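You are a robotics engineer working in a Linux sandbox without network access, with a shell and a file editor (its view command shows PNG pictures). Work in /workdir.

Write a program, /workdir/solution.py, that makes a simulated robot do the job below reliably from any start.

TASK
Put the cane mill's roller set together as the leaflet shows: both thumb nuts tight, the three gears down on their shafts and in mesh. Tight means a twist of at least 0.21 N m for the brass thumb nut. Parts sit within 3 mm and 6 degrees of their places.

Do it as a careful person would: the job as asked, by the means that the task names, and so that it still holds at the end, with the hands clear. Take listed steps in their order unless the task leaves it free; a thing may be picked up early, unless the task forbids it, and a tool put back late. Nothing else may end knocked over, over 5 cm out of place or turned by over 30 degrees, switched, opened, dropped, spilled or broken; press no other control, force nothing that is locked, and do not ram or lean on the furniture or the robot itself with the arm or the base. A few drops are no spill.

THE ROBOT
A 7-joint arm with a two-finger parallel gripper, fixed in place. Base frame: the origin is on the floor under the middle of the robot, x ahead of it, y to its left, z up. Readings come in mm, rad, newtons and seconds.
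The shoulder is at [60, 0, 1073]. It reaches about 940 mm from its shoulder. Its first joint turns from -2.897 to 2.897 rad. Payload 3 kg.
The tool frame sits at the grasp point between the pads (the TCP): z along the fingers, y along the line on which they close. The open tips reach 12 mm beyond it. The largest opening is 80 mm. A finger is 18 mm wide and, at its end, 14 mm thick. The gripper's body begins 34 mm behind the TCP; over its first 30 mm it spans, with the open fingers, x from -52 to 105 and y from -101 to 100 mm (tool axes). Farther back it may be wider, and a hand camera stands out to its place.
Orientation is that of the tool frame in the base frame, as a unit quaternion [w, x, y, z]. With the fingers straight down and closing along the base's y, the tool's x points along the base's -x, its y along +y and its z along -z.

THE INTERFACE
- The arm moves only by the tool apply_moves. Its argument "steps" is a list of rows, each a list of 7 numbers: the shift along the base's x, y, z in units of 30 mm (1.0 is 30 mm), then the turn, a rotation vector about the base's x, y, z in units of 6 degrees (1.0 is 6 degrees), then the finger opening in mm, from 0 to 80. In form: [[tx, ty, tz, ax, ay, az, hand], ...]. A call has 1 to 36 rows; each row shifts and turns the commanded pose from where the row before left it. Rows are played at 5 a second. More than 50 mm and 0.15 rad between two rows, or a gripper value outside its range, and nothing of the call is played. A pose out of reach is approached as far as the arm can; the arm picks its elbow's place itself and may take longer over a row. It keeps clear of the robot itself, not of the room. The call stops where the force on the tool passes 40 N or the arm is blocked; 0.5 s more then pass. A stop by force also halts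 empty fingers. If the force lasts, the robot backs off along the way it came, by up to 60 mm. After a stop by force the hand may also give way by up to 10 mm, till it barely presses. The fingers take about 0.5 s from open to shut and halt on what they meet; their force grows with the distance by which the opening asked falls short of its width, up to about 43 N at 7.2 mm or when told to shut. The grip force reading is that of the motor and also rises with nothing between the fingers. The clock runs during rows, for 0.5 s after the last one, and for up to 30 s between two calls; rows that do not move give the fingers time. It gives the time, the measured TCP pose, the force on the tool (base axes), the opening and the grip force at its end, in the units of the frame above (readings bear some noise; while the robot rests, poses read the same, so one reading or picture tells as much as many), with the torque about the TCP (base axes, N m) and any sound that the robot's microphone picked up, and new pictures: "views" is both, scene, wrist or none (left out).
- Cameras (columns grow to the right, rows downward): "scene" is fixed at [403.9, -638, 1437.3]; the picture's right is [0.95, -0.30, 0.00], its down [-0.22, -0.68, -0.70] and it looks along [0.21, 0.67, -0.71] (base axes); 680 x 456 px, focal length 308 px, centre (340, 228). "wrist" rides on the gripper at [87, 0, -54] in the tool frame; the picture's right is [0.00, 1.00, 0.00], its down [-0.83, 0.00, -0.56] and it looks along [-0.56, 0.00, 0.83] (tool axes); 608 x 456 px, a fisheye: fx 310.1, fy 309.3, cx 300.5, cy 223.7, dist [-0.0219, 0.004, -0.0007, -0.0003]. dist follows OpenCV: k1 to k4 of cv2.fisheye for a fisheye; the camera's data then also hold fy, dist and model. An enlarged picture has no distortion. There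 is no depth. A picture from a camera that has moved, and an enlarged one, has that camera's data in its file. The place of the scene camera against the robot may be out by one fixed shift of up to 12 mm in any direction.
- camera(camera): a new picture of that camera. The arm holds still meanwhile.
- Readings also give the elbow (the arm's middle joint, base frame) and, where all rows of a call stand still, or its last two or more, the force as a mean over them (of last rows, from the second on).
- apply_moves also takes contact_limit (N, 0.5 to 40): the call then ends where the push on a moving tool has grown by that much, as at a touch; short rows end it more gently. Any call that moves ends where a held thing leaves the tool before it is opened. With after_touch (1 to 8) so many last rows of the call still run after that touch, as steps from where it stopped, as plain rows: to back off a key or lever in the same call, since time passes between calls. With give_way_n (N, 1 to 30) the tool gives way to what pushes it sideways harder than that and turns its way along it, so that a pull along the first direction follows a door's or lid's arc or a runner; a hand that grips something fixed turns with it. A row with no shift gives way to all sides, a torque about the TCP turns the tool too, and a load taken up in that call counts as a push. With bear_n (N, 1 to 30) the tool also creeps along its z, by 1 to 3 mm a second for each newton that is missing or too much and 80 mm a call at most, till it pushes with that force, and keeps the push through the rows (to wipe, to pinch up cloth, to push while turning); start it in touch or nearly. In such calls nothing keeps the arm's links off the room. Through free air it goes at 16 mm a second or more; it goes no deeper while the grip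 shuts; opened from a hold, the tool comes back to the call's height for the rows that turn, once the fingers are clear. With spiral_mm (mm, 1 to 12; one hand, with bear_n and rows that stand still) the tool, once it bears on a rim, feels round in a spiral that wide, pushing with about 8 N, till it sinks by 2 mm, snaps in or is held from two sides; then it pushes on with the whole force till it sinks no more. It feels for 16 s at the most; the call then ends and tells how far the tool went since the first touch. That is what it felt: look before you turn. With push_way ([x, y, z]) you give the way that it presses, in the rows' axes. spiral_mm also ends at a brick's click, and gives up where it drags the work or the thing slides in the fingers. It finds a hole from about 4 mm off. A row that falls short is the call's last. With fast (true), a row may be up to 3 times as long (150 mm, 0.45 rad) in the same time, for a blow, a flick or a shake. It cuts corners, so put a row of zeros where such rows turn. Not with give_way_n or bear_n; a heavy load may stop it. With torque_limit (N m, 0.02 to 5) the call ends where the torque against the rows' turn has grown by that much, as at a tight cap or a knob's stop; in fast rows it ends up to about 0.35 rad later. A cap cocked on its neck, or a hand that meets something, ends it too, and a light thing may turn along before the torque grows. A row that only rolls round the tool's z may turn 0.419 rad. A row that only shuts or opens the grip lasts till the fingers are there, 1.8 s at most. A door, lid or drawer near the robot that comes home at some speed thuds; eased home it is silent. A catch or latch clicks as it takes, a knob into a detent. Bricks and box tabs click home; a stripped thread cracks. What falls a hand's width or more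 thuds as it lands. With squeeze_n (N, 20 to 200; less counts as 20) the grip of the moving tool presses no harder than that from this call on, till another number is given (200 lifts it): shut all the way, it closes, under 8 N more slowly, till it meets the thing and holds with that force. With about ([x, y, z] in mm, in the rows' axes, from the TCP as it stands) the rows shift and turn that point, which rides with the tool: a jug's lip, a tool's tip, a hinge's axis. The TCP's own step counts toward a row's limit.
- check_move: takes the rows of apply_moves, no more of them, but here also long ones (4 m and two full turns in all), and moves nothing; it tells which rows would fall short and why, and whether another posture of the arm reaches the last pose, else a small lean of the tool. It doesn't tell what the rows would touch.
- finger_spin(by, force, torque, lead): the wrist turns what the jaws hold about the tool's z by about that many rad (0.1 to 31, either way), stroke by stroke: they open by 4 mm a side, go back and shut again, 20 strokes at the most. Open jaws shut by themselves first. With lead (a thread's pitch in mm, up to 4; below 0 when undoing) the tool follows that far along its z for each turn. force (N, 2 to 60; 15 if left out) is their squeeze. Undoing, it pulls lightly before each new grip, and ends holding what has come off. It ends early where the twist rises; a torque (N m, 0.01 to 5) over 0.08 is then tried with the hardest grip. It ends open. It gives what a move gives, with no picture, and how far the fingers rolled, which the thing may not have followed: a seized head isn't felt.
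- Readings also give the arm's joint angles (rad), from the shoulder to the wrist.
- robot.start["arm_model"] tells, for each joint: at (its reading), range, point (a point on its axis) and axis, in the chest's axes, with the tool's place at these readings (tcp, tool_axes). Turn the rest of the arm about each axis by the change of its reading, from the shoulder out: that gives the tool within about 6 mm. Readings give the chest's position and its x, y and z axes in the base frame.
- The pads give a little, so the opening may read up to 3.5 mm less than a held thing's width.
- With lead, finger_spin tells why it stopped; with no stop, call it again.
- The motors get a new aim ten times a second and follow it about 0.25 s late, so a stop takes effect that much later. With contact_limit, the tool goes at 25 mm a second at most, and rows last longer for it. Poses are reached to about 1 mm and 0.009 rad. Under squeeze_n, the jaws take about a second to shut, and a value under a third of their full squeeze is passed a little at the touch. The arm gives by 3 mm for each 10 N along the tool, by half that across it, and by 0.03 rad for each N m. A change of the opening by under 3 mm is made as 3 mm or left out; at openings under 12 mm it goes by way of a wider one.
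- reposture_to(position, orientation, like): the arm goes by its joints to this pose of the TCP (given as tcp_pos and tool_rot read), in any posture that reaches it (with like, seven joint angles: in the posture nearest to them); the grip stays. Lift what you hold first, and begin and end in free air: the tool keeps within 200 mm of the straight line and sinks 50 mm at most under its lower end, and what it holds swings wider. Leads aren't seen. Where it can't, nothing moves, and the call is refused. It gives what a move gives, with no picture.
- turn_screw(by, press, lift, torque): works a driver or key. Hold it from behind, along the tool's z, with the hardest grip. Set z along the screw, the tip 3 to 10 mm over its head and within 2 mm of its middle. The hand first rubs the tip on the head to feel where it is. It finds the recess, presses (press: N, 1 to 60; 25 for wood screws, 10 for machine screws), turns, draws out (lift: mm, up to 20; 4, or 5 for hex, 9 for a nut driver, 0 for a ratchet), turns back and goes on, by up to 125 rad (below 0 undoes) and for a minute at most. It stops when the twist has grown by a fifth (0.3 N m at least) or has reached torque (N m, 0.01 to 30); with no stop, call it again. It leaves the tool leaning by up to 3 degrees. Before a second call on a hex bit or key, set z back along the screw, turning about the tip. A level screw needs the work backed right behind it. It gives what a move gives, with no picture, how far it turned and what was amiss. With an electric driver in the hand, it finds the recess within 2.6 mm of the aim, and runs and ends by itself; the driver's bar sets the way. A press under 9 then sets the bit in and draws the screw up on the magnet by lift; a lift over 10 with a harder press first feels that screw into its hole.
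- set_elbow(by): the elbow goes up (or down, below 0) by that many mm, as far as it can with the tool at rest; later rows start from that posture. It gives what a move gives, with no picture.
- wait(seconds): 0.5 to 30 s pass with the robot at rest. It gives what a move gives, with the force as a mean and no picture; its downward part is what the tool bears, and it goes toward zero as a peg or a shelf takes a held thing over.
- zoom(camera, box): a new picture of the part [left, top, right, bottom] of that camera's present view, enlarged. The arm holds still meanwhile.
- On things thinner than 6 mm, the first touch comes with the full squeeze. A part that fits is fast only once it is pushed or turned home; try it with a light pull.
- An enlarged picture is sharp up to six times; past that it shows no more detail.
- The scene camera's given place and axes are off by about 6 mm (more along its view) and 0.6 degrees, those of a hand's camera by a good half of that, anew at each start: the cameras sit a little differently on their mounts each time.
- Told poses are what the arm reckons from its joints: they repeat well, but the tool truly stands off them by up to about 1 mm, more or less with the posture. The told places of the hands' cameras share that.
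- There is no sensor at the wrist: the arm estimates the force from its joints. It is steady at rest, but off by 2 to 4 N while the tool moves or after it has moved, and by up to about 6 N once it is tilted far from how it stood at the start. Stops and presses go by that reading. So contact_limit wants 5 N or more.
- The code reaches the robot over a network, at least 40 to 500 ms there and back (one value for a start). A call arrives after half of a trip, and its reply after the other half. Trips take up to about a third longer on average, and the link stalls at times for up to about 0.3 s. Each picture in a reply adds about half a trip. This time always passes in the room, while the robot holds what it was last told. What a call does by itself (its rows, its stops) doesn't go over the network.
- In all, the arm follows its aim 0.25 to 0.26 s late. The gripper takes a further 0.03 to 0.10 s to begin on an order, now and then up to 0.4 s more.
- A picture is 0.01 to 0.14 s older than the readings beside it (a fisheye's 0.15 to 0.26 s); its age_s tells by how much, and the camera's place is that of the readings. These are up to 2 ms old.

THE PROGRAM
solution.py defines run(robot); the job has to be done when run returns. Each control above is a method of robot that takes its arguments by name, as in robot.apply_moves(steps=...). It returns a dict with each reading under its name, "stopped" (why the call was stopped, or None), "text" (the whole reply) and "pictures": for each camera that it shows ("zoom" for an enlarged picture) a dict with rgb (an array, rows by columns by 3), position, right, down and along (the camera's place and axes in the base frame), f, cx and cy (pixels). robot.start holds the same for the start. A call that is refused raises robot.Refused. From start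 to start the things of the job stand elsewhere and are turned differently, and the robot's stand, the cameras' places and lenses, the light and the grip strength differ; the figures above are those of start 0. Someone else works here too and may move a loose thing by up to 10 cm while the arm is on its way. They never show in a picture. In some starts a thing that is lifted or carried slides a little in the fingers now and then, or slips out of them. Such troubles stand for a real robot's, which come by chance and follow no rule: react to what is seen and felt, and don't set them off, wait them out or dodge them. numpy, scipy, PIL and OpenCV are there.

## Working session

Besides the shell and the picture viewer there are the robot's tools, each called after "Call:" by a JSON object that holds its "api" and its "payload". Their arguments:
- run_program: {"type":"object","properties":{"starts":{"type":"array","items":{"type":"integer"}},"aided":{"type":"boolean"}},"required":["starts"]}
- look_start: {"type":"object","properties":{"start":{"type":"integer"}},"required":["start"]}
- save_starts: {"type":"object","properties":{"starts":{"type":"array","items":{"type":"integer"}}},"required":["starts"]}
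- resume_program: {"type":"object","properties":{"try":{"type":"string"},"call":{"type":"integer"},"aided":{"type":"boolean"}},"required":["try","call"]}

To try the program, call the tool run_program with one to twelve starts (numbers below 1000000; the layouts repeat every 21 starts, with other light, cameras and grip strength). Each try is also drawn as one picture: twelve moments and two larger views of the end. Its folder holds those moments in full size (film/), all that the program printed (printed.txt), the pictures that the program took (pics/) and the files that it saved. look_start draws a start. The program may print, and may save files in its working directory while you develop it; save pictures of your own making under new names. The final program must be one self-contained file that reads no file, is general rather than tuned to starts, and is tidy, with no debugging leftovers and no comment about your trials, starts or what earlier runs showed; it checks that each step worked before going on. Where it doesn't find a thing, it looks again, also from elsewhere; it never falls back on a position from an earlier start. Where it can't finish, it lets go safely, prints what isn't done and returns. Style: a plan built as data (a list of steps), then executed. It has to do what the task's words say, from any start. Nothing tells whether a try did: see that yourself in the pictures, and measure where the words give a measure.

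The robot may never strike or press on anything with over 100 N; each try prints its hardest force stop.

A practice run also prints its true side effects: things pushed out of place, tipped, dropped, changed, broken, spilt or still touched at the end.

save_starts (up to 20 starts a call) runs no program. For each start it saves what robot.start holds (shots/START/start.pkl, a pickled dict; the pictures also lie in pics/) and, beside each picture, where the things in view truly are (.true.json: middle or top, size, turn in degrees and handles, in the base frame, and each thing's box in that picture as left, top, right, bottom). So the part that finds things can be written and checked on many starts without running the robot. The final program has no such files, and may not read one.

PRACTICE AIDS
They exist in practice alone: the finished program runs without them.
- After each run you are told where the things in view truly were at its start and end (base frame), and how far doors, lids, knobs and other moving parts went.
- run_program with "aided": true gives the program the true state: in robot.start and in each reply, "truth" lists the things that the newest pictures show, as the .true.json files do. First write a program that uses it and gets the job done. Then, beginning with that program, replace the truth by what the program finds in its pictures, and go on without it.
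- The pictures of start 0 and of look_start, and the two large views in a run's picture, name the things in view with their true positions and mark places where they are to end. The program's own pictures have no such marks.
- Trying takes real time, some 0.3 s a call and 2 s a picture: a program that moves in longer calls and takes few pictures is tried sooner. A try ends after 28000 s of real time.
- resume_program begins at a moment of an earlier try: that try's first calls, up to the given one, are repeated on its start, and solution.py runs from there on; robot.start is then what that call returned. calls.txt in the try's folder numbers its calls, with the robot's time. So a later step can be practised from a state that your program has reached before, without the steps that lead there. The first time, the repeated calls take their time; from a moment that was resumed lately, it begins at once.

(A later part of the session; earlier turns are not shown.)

```bash
cd /workdir && cat src/50_arm.py src/60_scene.py
```

```text
# ---------------------------------------------------------------- the arm

DOWN = np.diag([-1.0, 1.0, -1.0])
STRIDE = 33.0
TWIST_RANGE = (-108 * DEG, 198 * DEG)
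PLAIN_POSTURE = (0.0, 0.0, 2.1, 0.0, 1.0, 0.0)
ARM_LENGTH, FULL_LENGTH, WRIST_BEHIND, WRIST_ASIDE = 714.0, 719.5, 207.0, 88.0


def upright_tool(place, yaw):
    return pose(place, turn(yaw * UP) @ DOWN)


def viewpoint(point, distance, yaw, pitch=0.0):
    """The tool's pose that has a point in the middle of the camera's free view."""
    tool = upright_tool((0, 0, 0), yaw) @ spun(pitch, EY)
    return shifted(tool, point - carry(tool @ HAND_CAMERA, distance * unit(np.array([0, -0.12, 1]))))


class Arm:
    """Moves the tool by poses and takes pictures with the hand camera."""

    def __init__(self, robot):
        self.robot = robot
        self.shoulder = np.add(robot.start['chest position'], robot.start['arm_model']['point'][1])
        self.lens = robot.start['pictures']['wrist']
        self.mount = np.zeros(6)
        self.read(robot.start)
        self.aim, self.hand = self.tool, min(self.opening, 80.0)

    def read(self, reply):
        w, *xyz = reply['tool_rot']
        self.tool = pose(reply['tcp_pos'], Rotation.from_quat([*xyz, w]).as_matrix())
        self.opening, self.force = reply['opening'], np.array(reply['contact_force'])
        self.reply, self.moved = reply, True
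        return reply

    def bearing(self, place):
        return heading(place - self.shoulder)

    def distance(self, place):
        return float(np.linalg.norm((place - self.shoulder)[:2]))

    def attitude(self, tool):
        """The tool's yaw, counted as the wrist has to wind up for it, and its lean in its own axes."""
        lean = swing(-UP, tool[:3, 2])
        bearing = self.bearing(tool[:3, 3] - 150 * tool[:3, 2])
        middle = bearing + np.mean(TWIST_RANGE)
        yaw = middle + wrap(heading(-lean.T @ tool[:3, 0]) - middle)
        return yaw, turn(-yaw * UP) @ turn_of(lean), yaw - bearing

    def stretch(self, tool):
        """How far from the shoulder the wrist has to be for a pose."""
        along = tool[:3, 2]
        back = tool[:3, 3] - WRIST_BEHIND * along - self.shoulder
        return float(np.linalg.norm(back - WRIST_ASIDE * unit(back - (back @ along) * along)))

    def drawn_in(self, tool, distance=np.inf):
        """The pose moved toward the robot till it is in easy reach and within the distance."""
        while self.stretch(tool) > ARM_LENGTH - 6 or self.distance(tool[:3, 3]) > distance:
            tool = shifted(tool, -3 * level(self.bearing(tool[:3, 3])))
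        return tool

    def station(self, bearing, distance, height):
        return upright_tool((*(self.shoulder + distance * level(bearing))[:2], height), bearing)

    def between(self, start, end, stride=STRIDE, turning=0.135):
        """Poses on the way from start (left out) to end, along an arc round the robot."""
        first, last = (np.r_[self.bearing(tool[:3, 3]), self.distance(tool[:3, 3]), tool[2, 3], np.hstack(
            self.attitude(tool)[:2])] for tool in (start, end))
        change = last - first
        length = np.linalg.norm(change[:3] * (max(first[1], last[1]), 1, 1))
        count = int(max(1, np.ceil(length / stride), np.ceil(np.linalg.norm(change[3:]) / turning)))
        return [pose((*(self.shoulder + distance * level(bearing))[:2], height), turn(yaw * UP) @ turn(lean) @ DOWN)
                for bearing, distance, height, yaw, *lean in np.linspace(first, last, count + 1)[1:]]

    def rows(self, poses):
        return [[*map(float, (b[:3, 3] - a[:3, 3]) / 30), *map(float, turn_of(b[:3, :3] @ a[:3, :3].T) / (6 * DEG)),
                 float(self.hand)] for a, b in zip([self.aim, *poses], poses)]

    def play(self, poses, **options):
        """Runs through the poses; gives the reason if it was stopped."""
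        for first in range(0, len(poses), 36):
            batch = poses[first:first + 36]
            stopped = self.read(self.robot.apply_moves(steps=self.rows(batch), **options))['stopped']
            self.aim = batch[-1]
            if stopped or 'bear_n' in options or 'give_way_n' in options:
                self.aim = self.tool
            if stopped:
                return stopped
        return None

    def go(self, *targets, stride=STRIDE, opening=None, **options):
        if opening is not None:
            self.hand = float(np.clip(opening, 0, 80))
        poses = [self.aim]
        for target in targets:
            if not np.allclose(poses[-1], target, atol=1e-6):
                poses += self.between(poses[-1], target, stride)
        return self.play(poses[1:] or poses, **options)

    def miss(self, target):
        return (float(np.linalg.norm(target[:3, 3] - self.tool[:3, 3])),
                float(np.linalg.norm(turn_of(target[:3, :3] @ self.tool[:3, :3].T))))

    def reach(self, *targets, **options):
        """A move through free air that has to arrive."""
        for _ in range(3):
            stopped = self.go(*targets, **options)
            if stopped:
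                raise Trouble(f'the arm was stopped: {stopped}')
            shift, angle = self.miss(targets[-1])
            if shift < 1.2 and angle < 0.6 * DEG:
                self.aim = shifted(self.aim, 0.3 * (self.tool - self.aim)[:3, 3])
                return
            self.aim, targets = self.tool, targets[-1:]
        if shift > 3 or angle > 2 * DEG:
            raise Trouble('the arm fell short of a pose')

    def set_opening(self, opening, **options):
        self.hand = float(np.clip(opening, 0, 80))
        return self.play([self.aim], **options)

    def roll(self, angle, advance=0.0):
        """A quick turn about the tool's own axis; the tool advances that little way along it."""
        count = int(abs(angle) / 0.38) + 1
        return self.play([self.aim @ pose(share * advance * UP) @ spun(share * angle)
                          for share in np.arange(1, count + 1) / count])

    def stir(self, middle, radius):
        """Runs the tool round a small level circle."""
        circle = [shifted(middle, radius * level(angle)) for angle in np.arange(14) * np.pi / 6]
        self.play([middle, *circle, middle], contact_limit=13)

    def wind(self, target):
        """Goes to a nearby pose that lies far round the tool's own axis."""
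        self.roll(self.attitude(self.aim)[0] - self.attitude(target)[0])
        self.reach(target)

    def reposture(self, tool):
        """Goes by the joints to an upright pose, with the elbow on top."""
        *xyz, w = Rotation.from_matrix(tool[:3, :3]).as_quat()
        try:
            self.read(self.robot.reposture_to(position=tool[:3, 3].tolist(), orientation=np.r_[w, xyz].tolist(),
                                              like=[self.bearing(tool[:3, 3]), *PLAIN_POSTURE]))
        except self.robot.Refused as refusal:
            print(f'The arm stays in its posture: {refusal}')
        self.aim = self.tool

    def wait(self, seconds):
        self.read(self.robot.wait(seconds=seconds))
        self.moved = False

    def look(self, point, half):
        """An enlarged picture of what lies within `half` mm of a point."""
        lens = self.lens
        local = carry(inverse(self.tool @ HAND_CAMERA), point)
        angle = np.arctan2(np.linalg.norm(local[:2]), local[2])
        size = np.clip(1.1 * half * lens['f'] / np.linalg.norm(local), 45, 200)
        middle = unit(local[:2]) * angle * (1 + lens['dist'][0] * angle ** 2) * lens['f'] + (lens['cx'], lens['cy'])
        middle = np.clip(middle, size, np.array(lens['rgb'].shape[1::-1]) - size)
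        return self.zoom([*(middle - size), *(middle + size)])

    def zoom(self, box):
        """A picture is older than the readings beside it, so the arm first comes to rest."""
        if self.moved:
            self.wait(0.5)
        picture = self.robot.zoom(camera='wrist', box=[int(edge) for edge in box])['pictures']['zoom']
        camera = np.array([picture[k] for k in ('right', 'down', 'along')]).T
        axes = turn(turn_of(camera @ HAND_CAMERA[:3, :3].T))
        place = (self.tool[:3, 3] + picture['position'] - axes @ HAND_CAMERA[:3, 3]) / 2
        return View(picture, self.mount, pose(place, axes), self.opening)


# ---------------------------------------------------------------- what stands on the table

SURVEY_BOX = (130, 0, 470, 340)
SURVEY_STEP = 20 * DEG
SURVEYS = (((440, 370, 20 * DEG), (690, 320, 18 * DEG)), ((400, 260, 13 * DEG), (600, 230, 11 * DEG), (770, 230, 9 * DEG)))
TRAVEL_HEIGHT, CLEARANCE = 165.0, 30.0
TABLE_DROPS = (330, 300, 360, 270, 390)
STOCK = {LARGE_ROLLER: 1, SMALL_ROLLER: 2, PLATE: 1, NUT: 2, BUSH: 3, LARGE_GEAR: 1, SMALL_GEAR: 2}
KINDS = ((PLATE,), ROLLERS, (BUSH, NUT), GEARS)


class Part:
    def __init__(self, shape, where):
        self.shape, self.pose = shape, where

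    @property
    def middle(self):
        return carry(self.pose, self.shape.middle)

    @property
    def lying(self):
        return tilt(self.pose) > 45 * DEG


class Scene:
    """Everything that the hand camera has shown, and the free space between."""

    def __init__(self, arm):
        self.arm = arm
        self.level = self.frame = self.leaflet = self.corner = None
        self.wall = -np.inf
        self.trays, self.loose, self.fitted, self.phantoms, self.held = [], [], [], [], None

    def find_frame(self):
        """Looks along the table from above till the frame shows; gives the views taken round it."""
        arm, views = self.arm, {}
        first, height = arm.bearing(arm.tool[:3, 3]), arm.shoulder[2] + 40
        arm.reach(pose((*arm.tool[:2, 3], max(height, arm.tool[2, 3])), arm.tool[:3, :3]))

        def views_from(numbers):
            for number in numbers:
                if number not in views and abs(first + number * SURVEY_STEP) < 2:
                    arm.reach(arm.station(first + number * SURVEY_STEP, 420, height))
                    views[number] = arm.zoom(SURVEY_BOX)
            return [views[number] for number in numbers if number in views]

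        for drop, middle in itertools.product(TABLE_DROPS, (0, -2, 2, -4, 4, -6, 6)):
            seen = views_from((middle - 1, middle, middle + 1))
            match = frame_in(seen, spots_near(arm.shoulder - drop * UP, 1000, 5))
            if match:
                self.frame, self.level = match.pose, match.pose[2, 3]
                middle = round((arm.bearing(match.pose[:3, 3]) - first) / SURVEY_STEP)
                return views_from(range(middle + 2, middle - 3, -1))
        raise Trouble('the frame was not found')

    def calibrate(self):
        """Finds how the camera sits on the hand, from the fingertips and from views all round the frame."""
        arm, middle = self.arm, carry(self.frame, (0, 0, 50))
        bearing, near, of_fingers = arm.bearing(middle), [], []
        for twist, pitch, distance in ((0, -15, 330), (-85, 0, 270), (0, 20, 280), (85, 0, 270), (165, 0, 290)):
            tool = arm.drawn_in(viewpoint(middle, distance, bearing + twist * DEG, pitch * DEG))
            if self.room(tool, 40) > 25:
                self.travel(tool, opening=40)
                near.append(arm.look(middle, 120))
                if len(of_fingers) < 4:
                    of_fingers.append(arm.look(carry(arm.tool, (9, 0, 2)), 32))
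                    of_fingers[-1].hand = []
        match = fit_mount(self.frame, near, of_fingers)
        if match.share > 0.6:
            self.frame, self.level = levelled(match.pose), match.pose[2, 3]
        return match

    def facing(self, half, step):
        """Turns of a thing whose y leads roughly away from the robot."""
        return [spun(self.arm.bearing(self.frame[:3, 3]) - np.pi / 2 + angle) for angle in span(half, step)]

    def find_corner(self, views):
        """Finds the table's edges and the wall beside it."""
        starts = [shifted(turned, self.frame[:3, 3]) @ pose((-600, -250, 0)) for turned in self.facing(0.7, 2 * DEG)]
        guess, score = best_of(CORNER, views, starts, square_grid(260, 10), 10)
        if score > 0.3:
            self.corner = locate(CORNER, guess, views, 15, 0.04).pose
            floor = [shifted(self.corner, -self.level * UP) @ pose((x, 0, 0)) for x in range(0, -300, -5)]
            strip = np.outer(np.linspace(-300, -100, 9), EY)
            red = [painted(views, carry(where, strip), 'red') > 0.5 for where in floor]
            self.wall = -5.0 * np.argmax(red) + 15

    def find_leaflet(self, views):
        """Finds the leaflet; as long as it does not show, it is taken to stand right behind the frame."""
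        square = self.facing(0, 1)[0] if self.corner is None else self.corner
        self.leaflet = pose(self.frame[:3, 3], square[:3, :3]) @ pose((0, 135, 0))
        spots = spots_near(carry(self.leaflet, (0, 70, 0)), 260, 8)
        for guess, score in hunt(LEAFLET, self.facing(0.7, 2 * DEG), views, spots, 8, 1):
            if score > 0.4:
                self.leaflet = locate(LEAFLET, guess, views, 10, 0.04).pose

    def find_trays(self, views):
        self.trays, things = [], self.things()
        for shape, contents in zip(TRAYS, ((*ROLLERS, NUT), (*GEARS, BUSH, PLATE))):
            places = [part.middle for part in self.loose if part.shape in contents]
            spots = self.spots(np.mean(places, axis=0), 190, 6, ()) if places else np.zeros((0, 3))
            guesses = hunt(shape, self.facing(0.7, 2.5 * DEG), views, spots, 6, 4, things, eyes=2)
            matches = [locate(shape, guess, views_of(views, guess[:3, 3]), 8, 0.05, blockers=things) for guess, _ in guesses]
            best = max(matches, key=lambda match: match.share, default=None)
            if best and best.share > 0.45:
                self.trays.append((shape, best.pose))

    def spots(self, middle, reach, step, things):
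        """Spots on the table round a place that are within reach and free of the things."""
        spots = spots_near(np.r_[middle[:2], self.level], reach, step)
        distance = np.linalg.norm((spots - self.arm.shoulder)[:, :2], axis=1)
        spots = spots[(distance > 280) & (distance < 1000)]
        if self.corner is not None:
            spots = spots[(carry(inverse(self.corner), spots)[:, :2] > 0).all(1)]
        for shape, where in things:
            spots = spots[shape.gap(carry(inverse(where), spots + 10 * UP)) > 4]
        return spots

    def missing(self, shape):
        known = [part.shape for part in self.loose] + [other for other, _ in self.fitted + self.in_hand(np.eye(4))]
        return STOCK[shape] - known.count(shape)

    def unfitted(self, kind):
        """The shapes of a kind of which a part has yet to be fitted."""
        return [shape for shape in kind if sum(other is shape for other, _ in self.fitted) < STOCK[shape]]

    def take_stock(self, views, middle, reach):
        """Adds the parts that show round a place and are not known yet."""
        for way, kind in itertools.product(range(4), KINDS):
            if way >= len(rests_of(kind[0])) or all(self.missing(shape) <= 0 for shape in kind):
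                continue
            things, found = self.things(), []
            for shape in self.unfitted(kind):
                rest = rests_of(shape)[way]
                if way == 0 or self.missing(shape) > 0:
                    spots = self.spots(middle, reach, rest.step, things)
                    found += sightings(shape, rest, views, spots, max(self.missing(shape), 0) + (9 if rest.rock else 3), things)
            found = [(worth - 0.05 * sum(overlap((shape, where), phantom) for phantom in self.phantoms) ** 2, shape, where)
                     for worth, shape, where in found]
            for worth, shape, where in sorted(found, key=lambda sighting: -sighting[0]):
                alone = not any(overlap((shape, where), thing) for thing in self.things())
                if alone and worth > (0.4 if self.missing(shape) > 0 else 0.6):
                    self.loose.append(Part(shape, where))

    def survey(self, distance, height, step):
        """Views from a row of stations above the table."""
        self.unwind()
        arm, views = self.arm, []
        bearings = arm.bearing(self.frame[:3, 3]) + span(40 * DEG, step)
        for bearing in bearings[::-1 if arm.bearing(arm.aim[:3, 3]) > bearings.mean() else 1]:
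            tool = arm.drawn_in(arm.station(bearing, distance, self.level + height))
            if self.room(tool, 80) > 25:
                self.travel(tool, opening=80)
                views.append(arm.zoom(SURVEY_BOX))
        return views

    def look_round(self, place, distance=300, half=190):
        """Views of a place from three sides."""
        arm, views = self.arm, []
        middle = np.r_[place[:2], self.level + 20]
        for twist in (0, -50 * DEG, 60 * DEG):
            tool = arm.drawn_in(viewpoint(middle, distance, arm.bearing(middle) + twist, 8 * DEG))
            while self.room(tool, 80) < 25 and arm.distance(tool[:3, 3]) > 400:
                tool = arm.drawn_in(shifted(tool, 10 * UP), arm.distance(tool[:3, 3]) - 15)
            self.travel(tool, opening=None if self.held else 80)
            views.append(arm.look(middle, half))
        return views

    def search(self, shape, near=None):
        """Looks for a kind of part, first round a place and then all over the table, till one more is known."""
        known = self.missing(shape)
        if near is not None:
            self.take_stock(self.look_round(near), near, 200)
        for stations in SURVEYS:
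            if self.missing(shape) < known:
                return
            self.take_stock([view for station in stations for view in self.survey(*station)], self.frame[:3, 3], 680)

    def doubt(self, part):
        """Forgets a part that is not as it seemed, and looks for it again."""
        self.loose.remove(part)
        self.phantoms.append((part.shape, part.pose))
        self.search(part.shape, part.middle)

    def landmark(self):
        """The index in the assembly of the part that shows best where the frame stands."""
        return max(k for k, (shape, _) in enumerate(self.assembly()) if shape in (FRAME, PLATE))

    def outlook(self, tool, mark):
        """How well both ends of the frame, and a marked spot over it, would show from a pose."""
        camera, (shape, where) = tool @ HAND_CAMERA, self.assembly()[self.landmark()]
        eye, shares = camera[:3, 3], []
        in_the_way = self.in_hand(tool) + [(PALM, tool), (finger_shape(30.0), tool)]
        edges = shape.edges(where, eye)[0]
        ends = [edges[side * (edges - where[:3, 3]) @ where[:3, 0] > 60] for side in (-1, 1)]
        for points in [edges, *ends] + ([] if mark is None else [mark + square_grid(12, 6)]):
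            shown = unit(points - eye) @ camera[:3, 2] > np.cos(33 * DEG)
            for other, there in in_the_way:
                shown &= ~other.hides(carry(inverse(there), points), carry(inverse(there), eye), 8.0)
            shares.append(shown.sum() / max(len(shown), 1) + 0.05)
        return np.prod(shares) ** 1.5 / np.linalg.norm(where[:3, 3] - eye)

    def follow_frame(self, tool, mark=None):
        """Measures again where the frame stands, from a good outlook near a pose of the tool."""
        arm = self.arm
        low = min(carry(where, shape.cloud)[:, 2].min() for shape, where in self.in_hand(tool) + [(finger_shape(30.0), tool)])
        lifts = self.level + TRAVEL_HEIGHT - low + np.array([-105, -70, -35, 0, 35, 70])
        poses = [arm.drawn_in(shifted(tool, aside + lift * UP)) for aside in square_grid(140, 35) for lift in lifts]
        poses.sort(key=lambda where: -self.outlook(where, mark) / (1 + apart(where, tool) / 300))
        self.travel(next((where for where in poses if self.room(where, 30) > 20), poses[0]))
        index = self.landmark()
        shape, where = self.assembly()[index]
        views = [arm.look(carry(where, shape.middle), 125)]
        for within, yaw in ((8, 0.04), (40, 0.2), (130, 0.6)):
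            others = self.assembly()[:index] + self.assembly()[index + 1:] if within < 10 else []
            match = locate(shape, where, views, within, yaw, blockers=others + self.in_hand(arm.tool))
            if match.share > 0.48 and match.count > 40:
                moved = match.pose @ inverse(where) @ self.frame
                self.frame = flat(*moved[:2, 3], self.level, heading(moved[:3, 0]))
                return
        raise Trouble('the frame is not where it stood')

    # What is where

    def assembly(self):
        return [(FRAME, self.frame)] + [(shape, self.frame @ where) for shape, where in self.fitted]

    def things(self, but=None):
        loose = [(part.shape, part.pose) for part in self.loose if part is not but]
        return [(LEAFLET, self.leaflet)] + self.assembly() + loose

    def in_hand(self, tool):
        return [(self.held.shape, tool @ self.held.pose)] if self.held else []

    def on_frame(self, part):
        return bool((np.abs(carry(inverse(self.frame), part.middle)[:2]) < (110, 62)).all())

    def support(self, place):
        """The height of the table or tray at a place."""
        in_tray = any(TRAY_BOTTOM.gap(carry(inverse(where), [(*place[:2], self.level)]))[0] < 2 for _, where in self.trays)
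        return self.level + TRAY_FLOOR * in_tray

    def gaps(self, points, but=None):
        """The least distances of the points from the table, the wall and each known thing near them."""
        gaps = [points[:, 2].min() - self.level]
        if self.corner is not None:
            gaps.append(carry(inverse(self.corner), points)[:, 0].min() - self.wall)
        for shape, where in self.things(but) + self.trays + [(TRAY_BOTTOM, where) for _, where in self.trays]:
            near = points[np.linalg.norm(points - carry(where, shape.middle), axis=1) < shape.size + 50]
            if len(near):
                gaps.append(shape.gap(carry(inverse(where), near)).min())
        return np.array(gaps)

    def hand_gaps(self, tool, opening):
        """The gaps round the fingers, and round the hand less a margin."""
        return np.r_[self.gaps(carry(tool, finger_skin(round(opening)))), self.gaps(carry(tool, HAND_SKIN)) - 2]

    def room(self, tool, opening):
        """How much room the hand and what it holds have in a pose."""
        load = [self.gaps(carry(where, shape.cloud)).min() for shape, where in self.in_hand(tool)]
        return min([self.hand_gaps(tool, opening).min(), *load])

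    def unwind(self):
        """Where the arm's first joint has wandered off, brings the arm back to its plain posture high over the table."""
        arm = self.arm
        bearing = arm.bearing(arm.tool[:3, 3])
        if self.frame is not None and abs(arm.reply['joint angles'][0] - bearing) > 55 * DEG:
            arm.go(arm.drawn_in(pose((*arm.tool[:2, 3], self.level + 400), arm.tool[:3, :3])))
            arm.reposture(arm.station((bearing + arm.bearing(self.frame[:3, 3])) / 2, 470, self.level + 400))

    def travel(self, target, opening=None):
        """Goes to a pose: straight if it is near and the way is clear, else up, across and down.

        A part is carried no higher than it has to be, so that it comes to no harm if it slips out.
        """
        arm = self.arm
        body = np.vstack([HAND_SKIN[::3], finger_skin(80)[::3], finger_skin(20)[::3],
                          *(carry(where, shape.cloud) for shape, where in self.in_hand(np.eye(4)))])

        def lift_for(tool):
            points = carry(tool, body)
            most = max(0, self.level + TRAVEL_HEIGHT - points[:, 2].min())
            lifts = np.arange(0, most, 15) if self.held else ()
            return next((lift for lift in lifts if self.gaps(points + lift * UP).min() > CLEARANCE), most)

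        def crossing(start, end):
            across = [start, *arm.between(start, end)]
            if self.held:
                across = [pose((*tool[:2, 3], min(start[2, 3], end[2, 3])), tool[:3, :3]) for tool in across]
            lifts = [lift_for(tool) for tool in across]
            return [shifted(tool, max(lifts[max(k - 1, 0):k + 2]) * UP) for k, tool in enumerate(across)]

        def margin(way):
            poses = [step for a, b in zip(way, way[1:]) for step in arm.between(a, b, 25, 0.2)]
            if max(map(arm.stretch, poses)) > max(ARM_LENGTH, arm.stretch(way[0]), arm.stretch(way[-1])) + 1:
                return -np.inf
            return min(self.gaps(carry(tool, body)).min() for tool in poses)

        ways = [(np.inf, [])] if apart(arm.aim, target) < 90 and margin([arm.aim, target]) > 12 else []
        start, end = (arm.drawn_in(shifted(tool, lift_for(tool) * UP)) for tool in (arm.aim, target))
        for limit in (np.inf, 650, 560, 470):
            if not ways or ways[-1][0] <= 15:
                way = [start, *crossing(arm.drawn_in(start, limit), arm.drawn_in(end, limit)), end]
                ways.append((margin(way), way))
        arm.reach(*max(ways, key=lambda option: option[0])[1], target, opening=opening)
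```

```bash
cd /workdir && cat src/70_grips.py src/75_hand.py
```

```text
# ---------------------------------------------------------------- choosing grips

PAD_MIDDLE, PAD_HALF, FINGERTIP = 3.0, 9.0, 12.0
MOST_LEAN, REGRIP_COST = 52 * DEG, 8.0
HOVER, CLOSE_UP = 55.0, 24.0
# The tool's pose in the part's axes, the part's width between the pads and across their whole face,
# and whether the part can be fitted in that grip.
Grip = namedtuple('Grip', 'tool width girth lasting')
# Where a part is taken: the width there, and how near to its foot the fingers may come.
HANDLES = {LARGE_ROLLER: (14, 85), SMALL_ROLLER: (14, 85), PLATE: (10, 8), NUT: (30, 4), BUSH: (32, 5),
           LARGE_GEAR: (24, 13.5), SMALL_GEAR: (24, 13.5)}
# How far past its foot the pads reach when a part is taken from below.
UNDERHAND = 12.6


def grip_at(place, yaw, *turns):
    return functools.reduce(np.matmul, turns, upright_tool(place, yaw)) @ pose((0, 0, -PAD_MIDDLE))


def pad_reach(pitch):
    """How far a pitched pad reaches below its middle."""
    return PAD_HALF * (abs(np.cos(pitch)) + abs(np.sin(pitch)))


@functools.cache
def grips_of(shape, lying):
    width, floor = HANDLES[shape]
    at = (0, TAB_Y) if shape is PLATE else (0, 0)
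    yaws = (0, np.pi) if shape is PLATE else np.arange(36) * 10 * DEG
    if lying and shape in ROLLERS:
        barrel = 2 * shape.radius
        places = [(floor + 11.5, 0, width)] + [(height, skew, barrel) for height in (50, 38, 26) for skew in span(0.35, 0.35)]
        return [Grip(grip_at((*at, height), yaw, spun(side * np.pi / 2, EY), spun(skew), spun(pitch, EY)), across,
                     across / np.cos(skew) + PAD_HALF * abs(np.tan(skew)), height > floor)
                for height, skew, across in places for yaw in yaws for side in (-1, 1) for pitch in span(50 * DEG, 7 * DEG)]
    places = [(floor + pad_reach(pitch), pitch, width) for pitch in span((90 if lying else 50) * DEG, 5 * DEG)]
    if lying:
        widest = 2 * shape.radius if shape in GEARS else width
        places += [(UNDERHAND - pad_reach(pitch), np.pi + pitch, widest) for pitch in span(88 * DEG, 4 * DEG)]
    return [Grip(grip_at((*at, height), yaw, spun(pitch, EY)), across, across, not lying)
            for height, pitch, across in places for yaw in yaws]


def backed(tool, by):
    return tool @ pose((0, 0, -by))


def lean_of(tool):
    return np.pi - tilt(tool)


def awkwardness(arm, tool):
    """What speaks against a pose of the tool, as far as the arm goes."""
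    stretch = arm.stretch(tool)
    if lean_of(tool) > MOST_LEAN or stretch > FULL_LENGTH:
        return np.inf
    twist = arm.attitude(tool)[2]
    if not TWIST_RANGE[0] <= twist <= TWIST_RANGE[1]:
        return np.inf
    return lean_of(tool) / (8 * DEG) + abs(twist - 20 * DEG) / (90 * DEG) + max(0, stretch - ARM_LENGTH + 6) ** 2 / 25


def crowding(scene, tool, width, opening, part=None):
    """What speaks against a pose of the hand, as far as its neighbours go.

    The fingers need room open and shut on a part, and the hand on its way there and away.
    """
    gaps = scene.hand_gaps(tool, opening)
    if gaps.min() < 0.7 or scene.gaps(carry(tool, finger_skin(round(width))), but=part).min() < 0.7:
        return np.inf
    for back, rise in ((CLOSE_UP, 0), (HOVER, 0), (HOVER, 35), (HOVER, 70), (0, 35), (0, 70)):
        if scene.gaps(carry(shifted(backed(tool, back), rise * UP), HAND_SKIN)).min() < 2.7:
            return np.inf
    return float((np.maximum(0, 6 - gaps) ** 2).sum() / 5)


def cheapest(scene, options, part=None):
    """Of (cost, tool, width, payload) options, the easiest as (cost, payload, opening); its cost is infinite if none will do."""
    best = (np.inf, None, None)
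    costs = [cost + awkwardness(scene.arm, tool) for cost, tool, _, _ in options]
    for index in np.argsort(costs):
        if costs[index] >= best[0]:
            break
        _, tool, width, payload = options[index]
        for spare, risk in ((14, 0), (7, 1.5)):
            total = costs[index] + risk + crowding(scene, tool, width, width + spare, part)
            if total < best[0]:
                best = (total, payload, width + spare)
    return best


def grip_options(scene, part, seat, shunned):
    """The grips on a part with their costs.  Those near the shunned tool poses count as harder."""
    for grip in grips_of(part.shape, part.lying):
        tool = part.pose @ grip.tool
        if tool[2, 2] < -np.cos(MOST_LEAN):
            cost = 3 * sum(apart(tool, other) < 25 and abs(tool[:3, 1] @ other[:3, 1]) > 0.85 for other in shunned)
            if not grip.lasting and part.shape in ROLLERS:
                cost += REGRIP_COST + abs(grip.tool[2, 3] - 50) / 8 + (grip.girth - grip.width) / 2
            elif not grip.lasting:
                cost += 2 * REGRIP_COST + lean_of(grip.tool) / (2 * DEG)
            elif part.shape in (NUT, BUSH) and lean_of(grip.tool) > DEG:
                cost += 2 * REGRIP_COST + (lean_of(grip.tool) / (17 * DEG)) ** 2
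            if part.shape is PLATE:
                cost += min(awkwardness(scene.arm, seat @ grip.tool), REGRIP_COST)
            yield cost, tool, grip.girth, grip


def choose_grip(scene, parts, seat, shunned):
    """The easiest part to take as (part, grip, opening); the grip is None if there is no way to take any."""
    choices = [(*cheapest(scene, list(grip_options(scene, part, seat, shunned)), part), part) for part in parts]
    _, grip, opening, part = min(choices, key=lambda choice: choice[0])
    return part, grip, opening


def choose_goal(scene, goals, width):
    """Of (cost, pose) goals for the part in hand, the easiest as (pose, opening); None if none will do."""
    back = inverse(scene.held.pose)
    _, goal, opening = cheapest(scene, [(cost, shifted(goal @ back, 2 * UP), width, goal) for cost, goal in goals])
    return None if goal is None else (goal, opening)


def clear_spots(scene, size):
    """The best spots within easy reach for a thing of that size, as (cost, place)."""
    arm, spots = scene.arm, scene.spots(scene.frame[:3, 3], 560, 20, ())
    if scene.corner is not None:
        spots = spots[(carry(inverse(scene.corner), spots)[:, :2] > 70).all(1)]
    spots = spots[np.abs(np.linalg.norm((spots - arm.shoulder)[:, :2], axis=1) - 560) < 140]
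    costs = np.linalg.norm((spots - arm.tool[:3, 3])[:, :2], axis=1) / 100
    for height, wanted, weight in ((10, 45 + size, 0.25), (130, 110, 0.05)):
        gaps = [shape.gap(carry(inverse(where), spots + height * UP)) for shape, where in scene.things() + scene.trays]
        costs += weight * np.maximum(0, wanted - np.min(gaps, axis=0))
    return [(costs[index], np.r_[spots[index, :2], scene.support(spots[index])]) for index in np.argsort(costs)[:6]]


def bench_slopes(shape, lasting):
    """How a part may be let go, as (cost, degrees by which it is tipped toward the hand, mm over the table).

    A small part that was tipped over is set down nearly upright, or else on its side, to be righted from there.
    """
    if shape in SMALL_PARTS:
        side = 84 if shape in GEARS else 93
        return [(slope / 3, slope, lift) for slope in range(0, 40, 6) for lift in (0, 6)] + [
            (30 + 2 * more, side + more, lift) for more in (0, 3, 6, 9) for lift in range(0, 25, 6)]
    slopes = [(0, 0)] if lasting else [(abs(slope) / 3, 90 + slope) for slope in span(20, 5)]
    return [(cost, slope, lift) for cost, slope in slopes for lift in (0, 6)]


def bench_goals(scene, lasting):
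    """Ways to set the part in hand down, as (cost, pose) goals."""
    held, goals = scene.held, []
    facing = spun(np.pi - heading(-held.pose[2, :3])) @ pose(-held.shape.middle)
    for (cost, place), (extra, slope, lift) in itertools.product(clear_spots(scene, held.shape.size),
                                                                 bench_slopes(held.shape, lasting)):
        rest = spun(slope * DEG, EY) @ facing
        for turned in all_round(12, rest):
            goal = shifted(turned, place + (lift - carry(rest, held.shape.cloud)[:, 2].min()) * UP)
            if scene.gaps(carry(shifted(goal, 7 * UP), held.shape.cloud)).min() > 5:
                goals.append((cost + extra + lift, goal))
    return goals


# ---------------------------------------------------------------- taking, holding and letting go

SLID, SWUNG = (0.04, 0.3, 2, 0.004, 0.001, 0.03), (3, 0.3, 2, 0.01, 0.1, 0.05)
SOFT_GRIP, NUT_GRIP, FULL_GRIP = 20, 22, 200
STIRS = (2.2, 3.0, 3.8, 3.0, 4.5)
WOUND_UP, STROKE, NUT_OPENING = 180 * DEG, 265 * DEG, 40.0


def followed(tool, shape, before, after):
    """The tool's pose moved along with a part; the turn of a round part about its own axis is left out."""
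    if shape is not PLATE:
        after = pose(after[:3, 3], swing(before[:3, 2], after[:3, 2]) @ before[:3, :3])
    return after @ inverse(before) @ tool


def centred(shape, hold):
    """A part's pose in the tool's axes once the pads have squared it up between them."""
    line = hold @ pose((0, TAB_Y, 0)) if shape is PLATE else hold
    point = line[:3, 3] + line[:3, 2] * ((PAD_MIDDLE * UP - line[:3, 3]) @ line[:3, 2])
    if shape is PLATE:
        squared = swing(hold[:3, 1], EY * np.sign(hold[1, 1]))
    else:
        squared = swing(hold[:3, 2], unit(hold[:3, 2] * (1, 0, 1)))
    return pose(point * (1, 0, 1), squared) @ pose(-point) @ hold


class Hand:
    """Takes parts, keeps track of how they sit in the fingers, and lets them go."""

    def __init__(self, scene):
        self.scene, self.arm = scene, scene.arm
        self.grip, self.shunned = None, []

    def sight(self, part, views, within):
        """Measures a loose part again with one more view, and tells it from its look-alikes."""
        scene, expected = self.scene, part.shape
        views.append(self.arm.look(part.middle, expected.size + within + 6))
        blockers, ground = scene.things(but=part), scene.support(part.middle)
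        found = [reading for shape in scene.unfitted(next(kind for kind in KINDS if expected in kind))
                 for reading in readings(shape, part.pose, views, within, blockers, scene.level)]

        def likelihood(worth, shape, where):
            """A bush has all the outline of a nut, and a bore besides.  Upside down, both fit an upright one set too low."""
            too_low = tilt(where) < 1 * DEG and where[2, 3] < ground - 3
            return worth + 0.04 * (shape is expected) + 0.08 * (shape is BUSH) - 0.1 * too_low

        worth, shape, where = max(found, key=lambda reading: likelihood(*reading))
        if worth < (0.4 if expected in ROLLERS else 0.49):
            scene.doubt(part)
            raise Trouble(f'the {expected.name} was not where it had been')
        part.shape, part.pose = shape, where
        if shape is not expected:
            raise Trouble(f'what was taken for a {expected.name} is a {shape.name}')
        sunk = scene.support(part.middle) - where[2, 3]
        if abs(sunk) < 2 and tilt(where) < 1 * DEG:
            part.pose = fit(shape, shifted(levelled(where), sunk * UP), views, RESTING, 1.5, blockers).pose

    def approach(self, shape, seat):
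        """Brings the open fingers just short of a part of that kind; gives the part and the pose to take it in."""
        scene, arm = self.scene, self.arm
        if not any(part.shape is shape for part in scene.loose):
            scene.search(shape)
        parts = [part for part in scene.loose if part.shape is shape]
        if not parts:
            raise Trouble(f'no {shape.name} was found')
        parts, views = [part for part in parts if scene.on_frame(part)] or parts, []
        for _ in range(4):
            part, grip, opening = choose_grip(scene, parts, seat, self.shunned)
            if grip is None:
                scene.doubt(part)
                raise Trouble(f'there is no way to take the {shape.name}')
            self.grip, parts, planned = grip, [part], part.pose
            if tilt(planned) > 10 * DEG and shape is not PLATE and len(views) < 3:
                # From the pose to take it in, a part that is not upright may show end on or edge on.
                views = scene.look_round(part.middle, 140 + 2 * shape.size, shape.size + 45)
            scene.travel(backed(planned @ self.grip.tool, HOVER), opening)
            self.sight(part, views, 14)
            tool = followed(planned @ self.grip.tool, shape, planned, part.pose)
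            as_planned = shape in ROLLERS or part.pose[:3, 2] @ planned[:3, 2] > np.cos(8 * DEG)
            if as_planned and awkwardness(arm, tool) + crowding(scene, tool, self.grip.girth, opening, part) < np.inf:
                break
        arm.reach(backed(tool, CLOSE_UP))
        self.sight(part, views, 4)
        tool = followed(planned @ self.grip.tool, shape, planned, part.pose)
        if arm.miss(tool)[1] > 12 * DEG:
            raise Trouble(f'the {shape.name} lies otherwise than it seemed')
        return part, tool

    def take(self, shape, seat):
        scene, arm = self.scene, self.arm
        part, tool = self.approach(shape, seat)
        opening = arm.hand
        arm.go(tool, stride=8, contact_limit=10)
        if arm.miss(tool)[0] < 3.5:
            arm.set_opening(0, squeeze_n=FULL_GRIP)
        if not self.gripping():
            self.shunned.append(tool)
            arm.set_opening(opening)
            arm.reach(backed(tool, HOVER))
            raise Trouble(f'the fingers did not get round the {shape.name}')
        scene.loose.remove(part)
        scene.held = Part(shape, centred(shape, inverse(arm.tool) @ part.pose))
        if part.lying and self.grip.lasting and shape in ROLLERS:
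            return self.raise_roller()
        purchase = self.purchase()
        arm.reach(shifted(arm.aim, 30 * UP), stride=10)
        self.measure()
        if self.purchase() < 0.5 * purchase:
            self.lower(part.pose, -3)
            self.let_go(opening)
            raise Trouble(f'the {shape.name} nearly slid out of the fingers')

    def purchase(self):
        """How far the part reaches in between the fingers."""
        held = self.scene.held
        return FINGERTIP - carry(held.pose, held.shape.cloud)[:, 2].min()

    def gripping(self):
        return self.arm.hand == 0 and -5.2 < self.arm.opening - self.grip.width < 1.6

    def measure(self, sway=10 * DEG):
        """Finds how the part sits in the fingers now; gives how far its foot has moved there."""
        arm, held = self.arm, self.scene.held
        view = arm.look(carry(arm.tool, held.middle if sway < 1 else (0, 0, 30)), held.shape.size + 10 + 20 * sway)
        if not self.gripping():
            raise Trouble(f'the {held.shape.name} left the fingers')
        start, pads, closing = view.tool @ held.pose, view.tool @ pose(PAD_MIDDLE * UP), view.tool[:3, 1]
        across = unit(np.cross(closing, UP))
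        axes = np.array([across, closing, np.cross(across, closing)]).T
        slid, _ = best_of(held.shape, [view], [start], np.outer(np.arange(-32, 15), axes[:, 2]), 1.5)
        swings = [pads @ spun(angle, EY) @ inverse(pads) @ start for angle in span(sway, 2.5 * DEG)]
        swung, _ = best_of(held.shape, [view], swings, square_grid(9, 1.5) @ axes[:, [0, 2, 1]].T, 1.5)
        matches = [fit(held.shape, guess, [view], freedom, 2, axes=axes) for guess, freedom in ((slid, SLID), (swung, SWUNG))]
        worths = [merit(held.shape, match, [view], (), least=24) for match in matches]
        if max(worths) < 0.5 and sway < 1:
            return self.measure(100 * DEG)
        if max(worths) < 0.38:
            raise Trouble(f'the {held.shape.name} could not be made out in the fingers')
        has_swung = np.linalg.norm(matches[1].pose[:3, 2] - start[:3, 2]) > 2.5 * DEG
        best = matches[int(worths[1] > worths[0] + (0.07 if has_swung else 0.15))]
        before, held.pose = held.pose, inverse(view.tool) @ best.pose
        return float(np.linalg.norm((held.pose - before)[:3, 3]))

    def raise_roller(self):
        """Lets a roller that was lying swing down in a soft grip till it hangs in line with the fingers."""
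        scene, arm = self.scene, self.arm
        arm.set_opening(0, squeeze_n=SOFT_GRIP)
        arm.reach(arm.drawn_in(shifted(arm.aim, 120 * UP)), stride=8)
        self.measure(100 * DEG)
        yaw = arm.bearing(arm.aim[:3, 3]) + np.clip(arm.attitude(arm.aim)[2], -70 * DEG, 110 * DEG)
        for height in (150, 180, 210, 240, 270):
            start, pitch = arm.drawn_in(upright_tool((*arm.aim[:2, 3], scene.level + height), yaw), 620), 0.0
            if all(scene.room(start @ spun(angle, EY), 20) > CLEARANCE for angle in span(MOST_LEAN, MOST_LEAN / 3)):
                break
        scene.travel(start)
        for _ in range(5):
            arm.wait(1.0)
            self.measure(40 * DEG)
            foot = -scene.held.pose[:3, 2]
            slant = np.arctan2(foot[0], foot[2])
            if abs(slant) < 7 * DEG or abs(pitch) == MOST_LEAN:
                break
            pitch = np.clip(pitch + slant, -MOST_LEAN, MOST_LEAN)
            arm.reach(start @ spun(pitch, EY))
        arm.set_opening(0, squeeze_n=FULL_GRIP)
        arm.reach(start)
        self.measure()

    def tool_for(self, goal, height=0.0):
        return shifted(goal @ inverse(self.scene.held.pose), height * UP)

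    def over(self, goal, height):
        """The pose that has the part's foot at a height over its goal, with the tool turned as it is."""
        arm = self.arm
        return pose(goal[:3, 3] + height * UP - arm.tool[:3, :3] @ self.scene.held.pose[:3, 3], arm.aim[:3, :3])

    def lower(self, goal, height, limit=6.5, stride=2.0):
        """Lowers the part to a height over its goal or till it bears; gives the height that it has reached."""
        self.arm.go(self.over(goal, height), stride=stride, contact_limit=limit)
        return self.height_over(goal)

    def sink(self, goal, depth):
        """Lowers the part to a height over its goal, and stirs it under a light push where it catches on a rim."""
        height = self.lower(goal, depth)
        for radius in STIRS:
            if height < depth + 2:
                return
            self.arm.stir(self.over(goal, height - 2.5), radius)
            height = self.lower(goal, depth)
        if height > depth + 2:
            raise Trouble(f'the {self.scene.held.shape.name} caught on a rim')

    def height_over(self, goal):
        if not self.gripping():
            raise Trouble(f'the {self.scene.held.shape.name} left the fingers')
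        return (self.arm.tool @ self.scene.held.pose - goal)[2, 3]

    def wound(self, foot, twist):
        """The pose for gripping a nut with its foot at that place, with the wrist wound up so far."""
        return upright_tool(foot + (HANDLES[NUT][1] + FINGERTIP) * UP, self.arm.bearing(foot) + twist)

    def held_fast(self):
        """Whether the part in the fingers withstands a light pull."""
        arm = self.arm
        start, end = arm.tool, shifted(arm.aim, 8 * UP)
        for _ in range(2):
            arm.go(end, stride=1.5, contact_limit=6.5)
        return (arm.tool - start)[2, 3] < 3.5

    def pinch_nut(self, squeeze):
        self.arm.set_opening(0, squeeze_n=squeeze)
        if not self.gripping():
            raise Trouble('the nut is not between the fingers')

    def stroke(self, drop):
        """Turns the nut through the wrist's range and opens.  The soft grip slips on it once it is well tight."""
        self.pinch_nut(NUT_GRIP)
        stopped = self.arm.roll(STROKE, drop)
        self.arm.set_opening(NUT_OPENING)
        if stopped:
            raise Trouble(f'the wrist was stopped: {stopped}')

    def resists(self, twist):
        """Whether the nut bears that twist.  The wrist first takes up its own slack."""
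        arm = self.arm
        arm.roll(5 * DEG)
        self.pinch_nut(FULL_GRIP)
        stopped = arm.play([arm.aim @ spun(k * 3 * DEG) for k in range(1, 6)], torque_limit=twist)
        return 'torque' in (stopped or '')

    def let_go(self, opening, back=HOVER):
        """Opens the fingers and backs off; gives the part, which is now a loose one."""
        scene, arm = self.scene, self.arm
        part = Part(scene.held.shape, arm.tool @ scene.held.pose)
        arm.set_opening(opening)
        scene.held = None
        scene.loose.append(part)
        arm.reach(backed(arm.aim, back), stride=15)
        return part

    def set_down(self):
        """Puts the part on a clear spot, where it can be taken in a better grip."""
        scene, shape = self.scene, self.scene.held.shape
        choice = choose_goal(scene, bench_goals(scene, self.grip.lasting), self.grip.width)
        if choice is None:
            raise Trouble(f'there is no place to set the {shape.name} down')
        goal, opening = choice
        scene.travel(self.tool_for(goal, 30))
        self.measure()
        self.arm.reach(self.tool_for(goal, 10))
        self.lower(goal, -min(9, scene.hand_gaps(self.tool_for(goal), opening).min()))
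        part = self.let_go(opening)
        if shape in SMALL_PARTS and not part.lying:
            part.pose = flat(*part.middle[:2], scene.support(part.middle))

    def recover(self):
        """After any trouble: gets clear of the work, and looks for a part that has left the fingers."""
        scene, arm = self.scene, self.arm
        arm.wait(1.0)
        arm.aim, place = arm.tool, arm.tool[:3, 3]
        lost = scene.held if not self.gripping() else None
        if lost:
            scene.held = None
        if arm.hand == 0 and not scene.held:
            arm.set_opening(self.grip.width + 8)
        arm.go(arm.drawn_in(shifted(arm.aim, 45 * UP)), stride=10, contact_limit=20)
        scene.unwind()
        if lost:
            scene.search(lost.shape, place)
```

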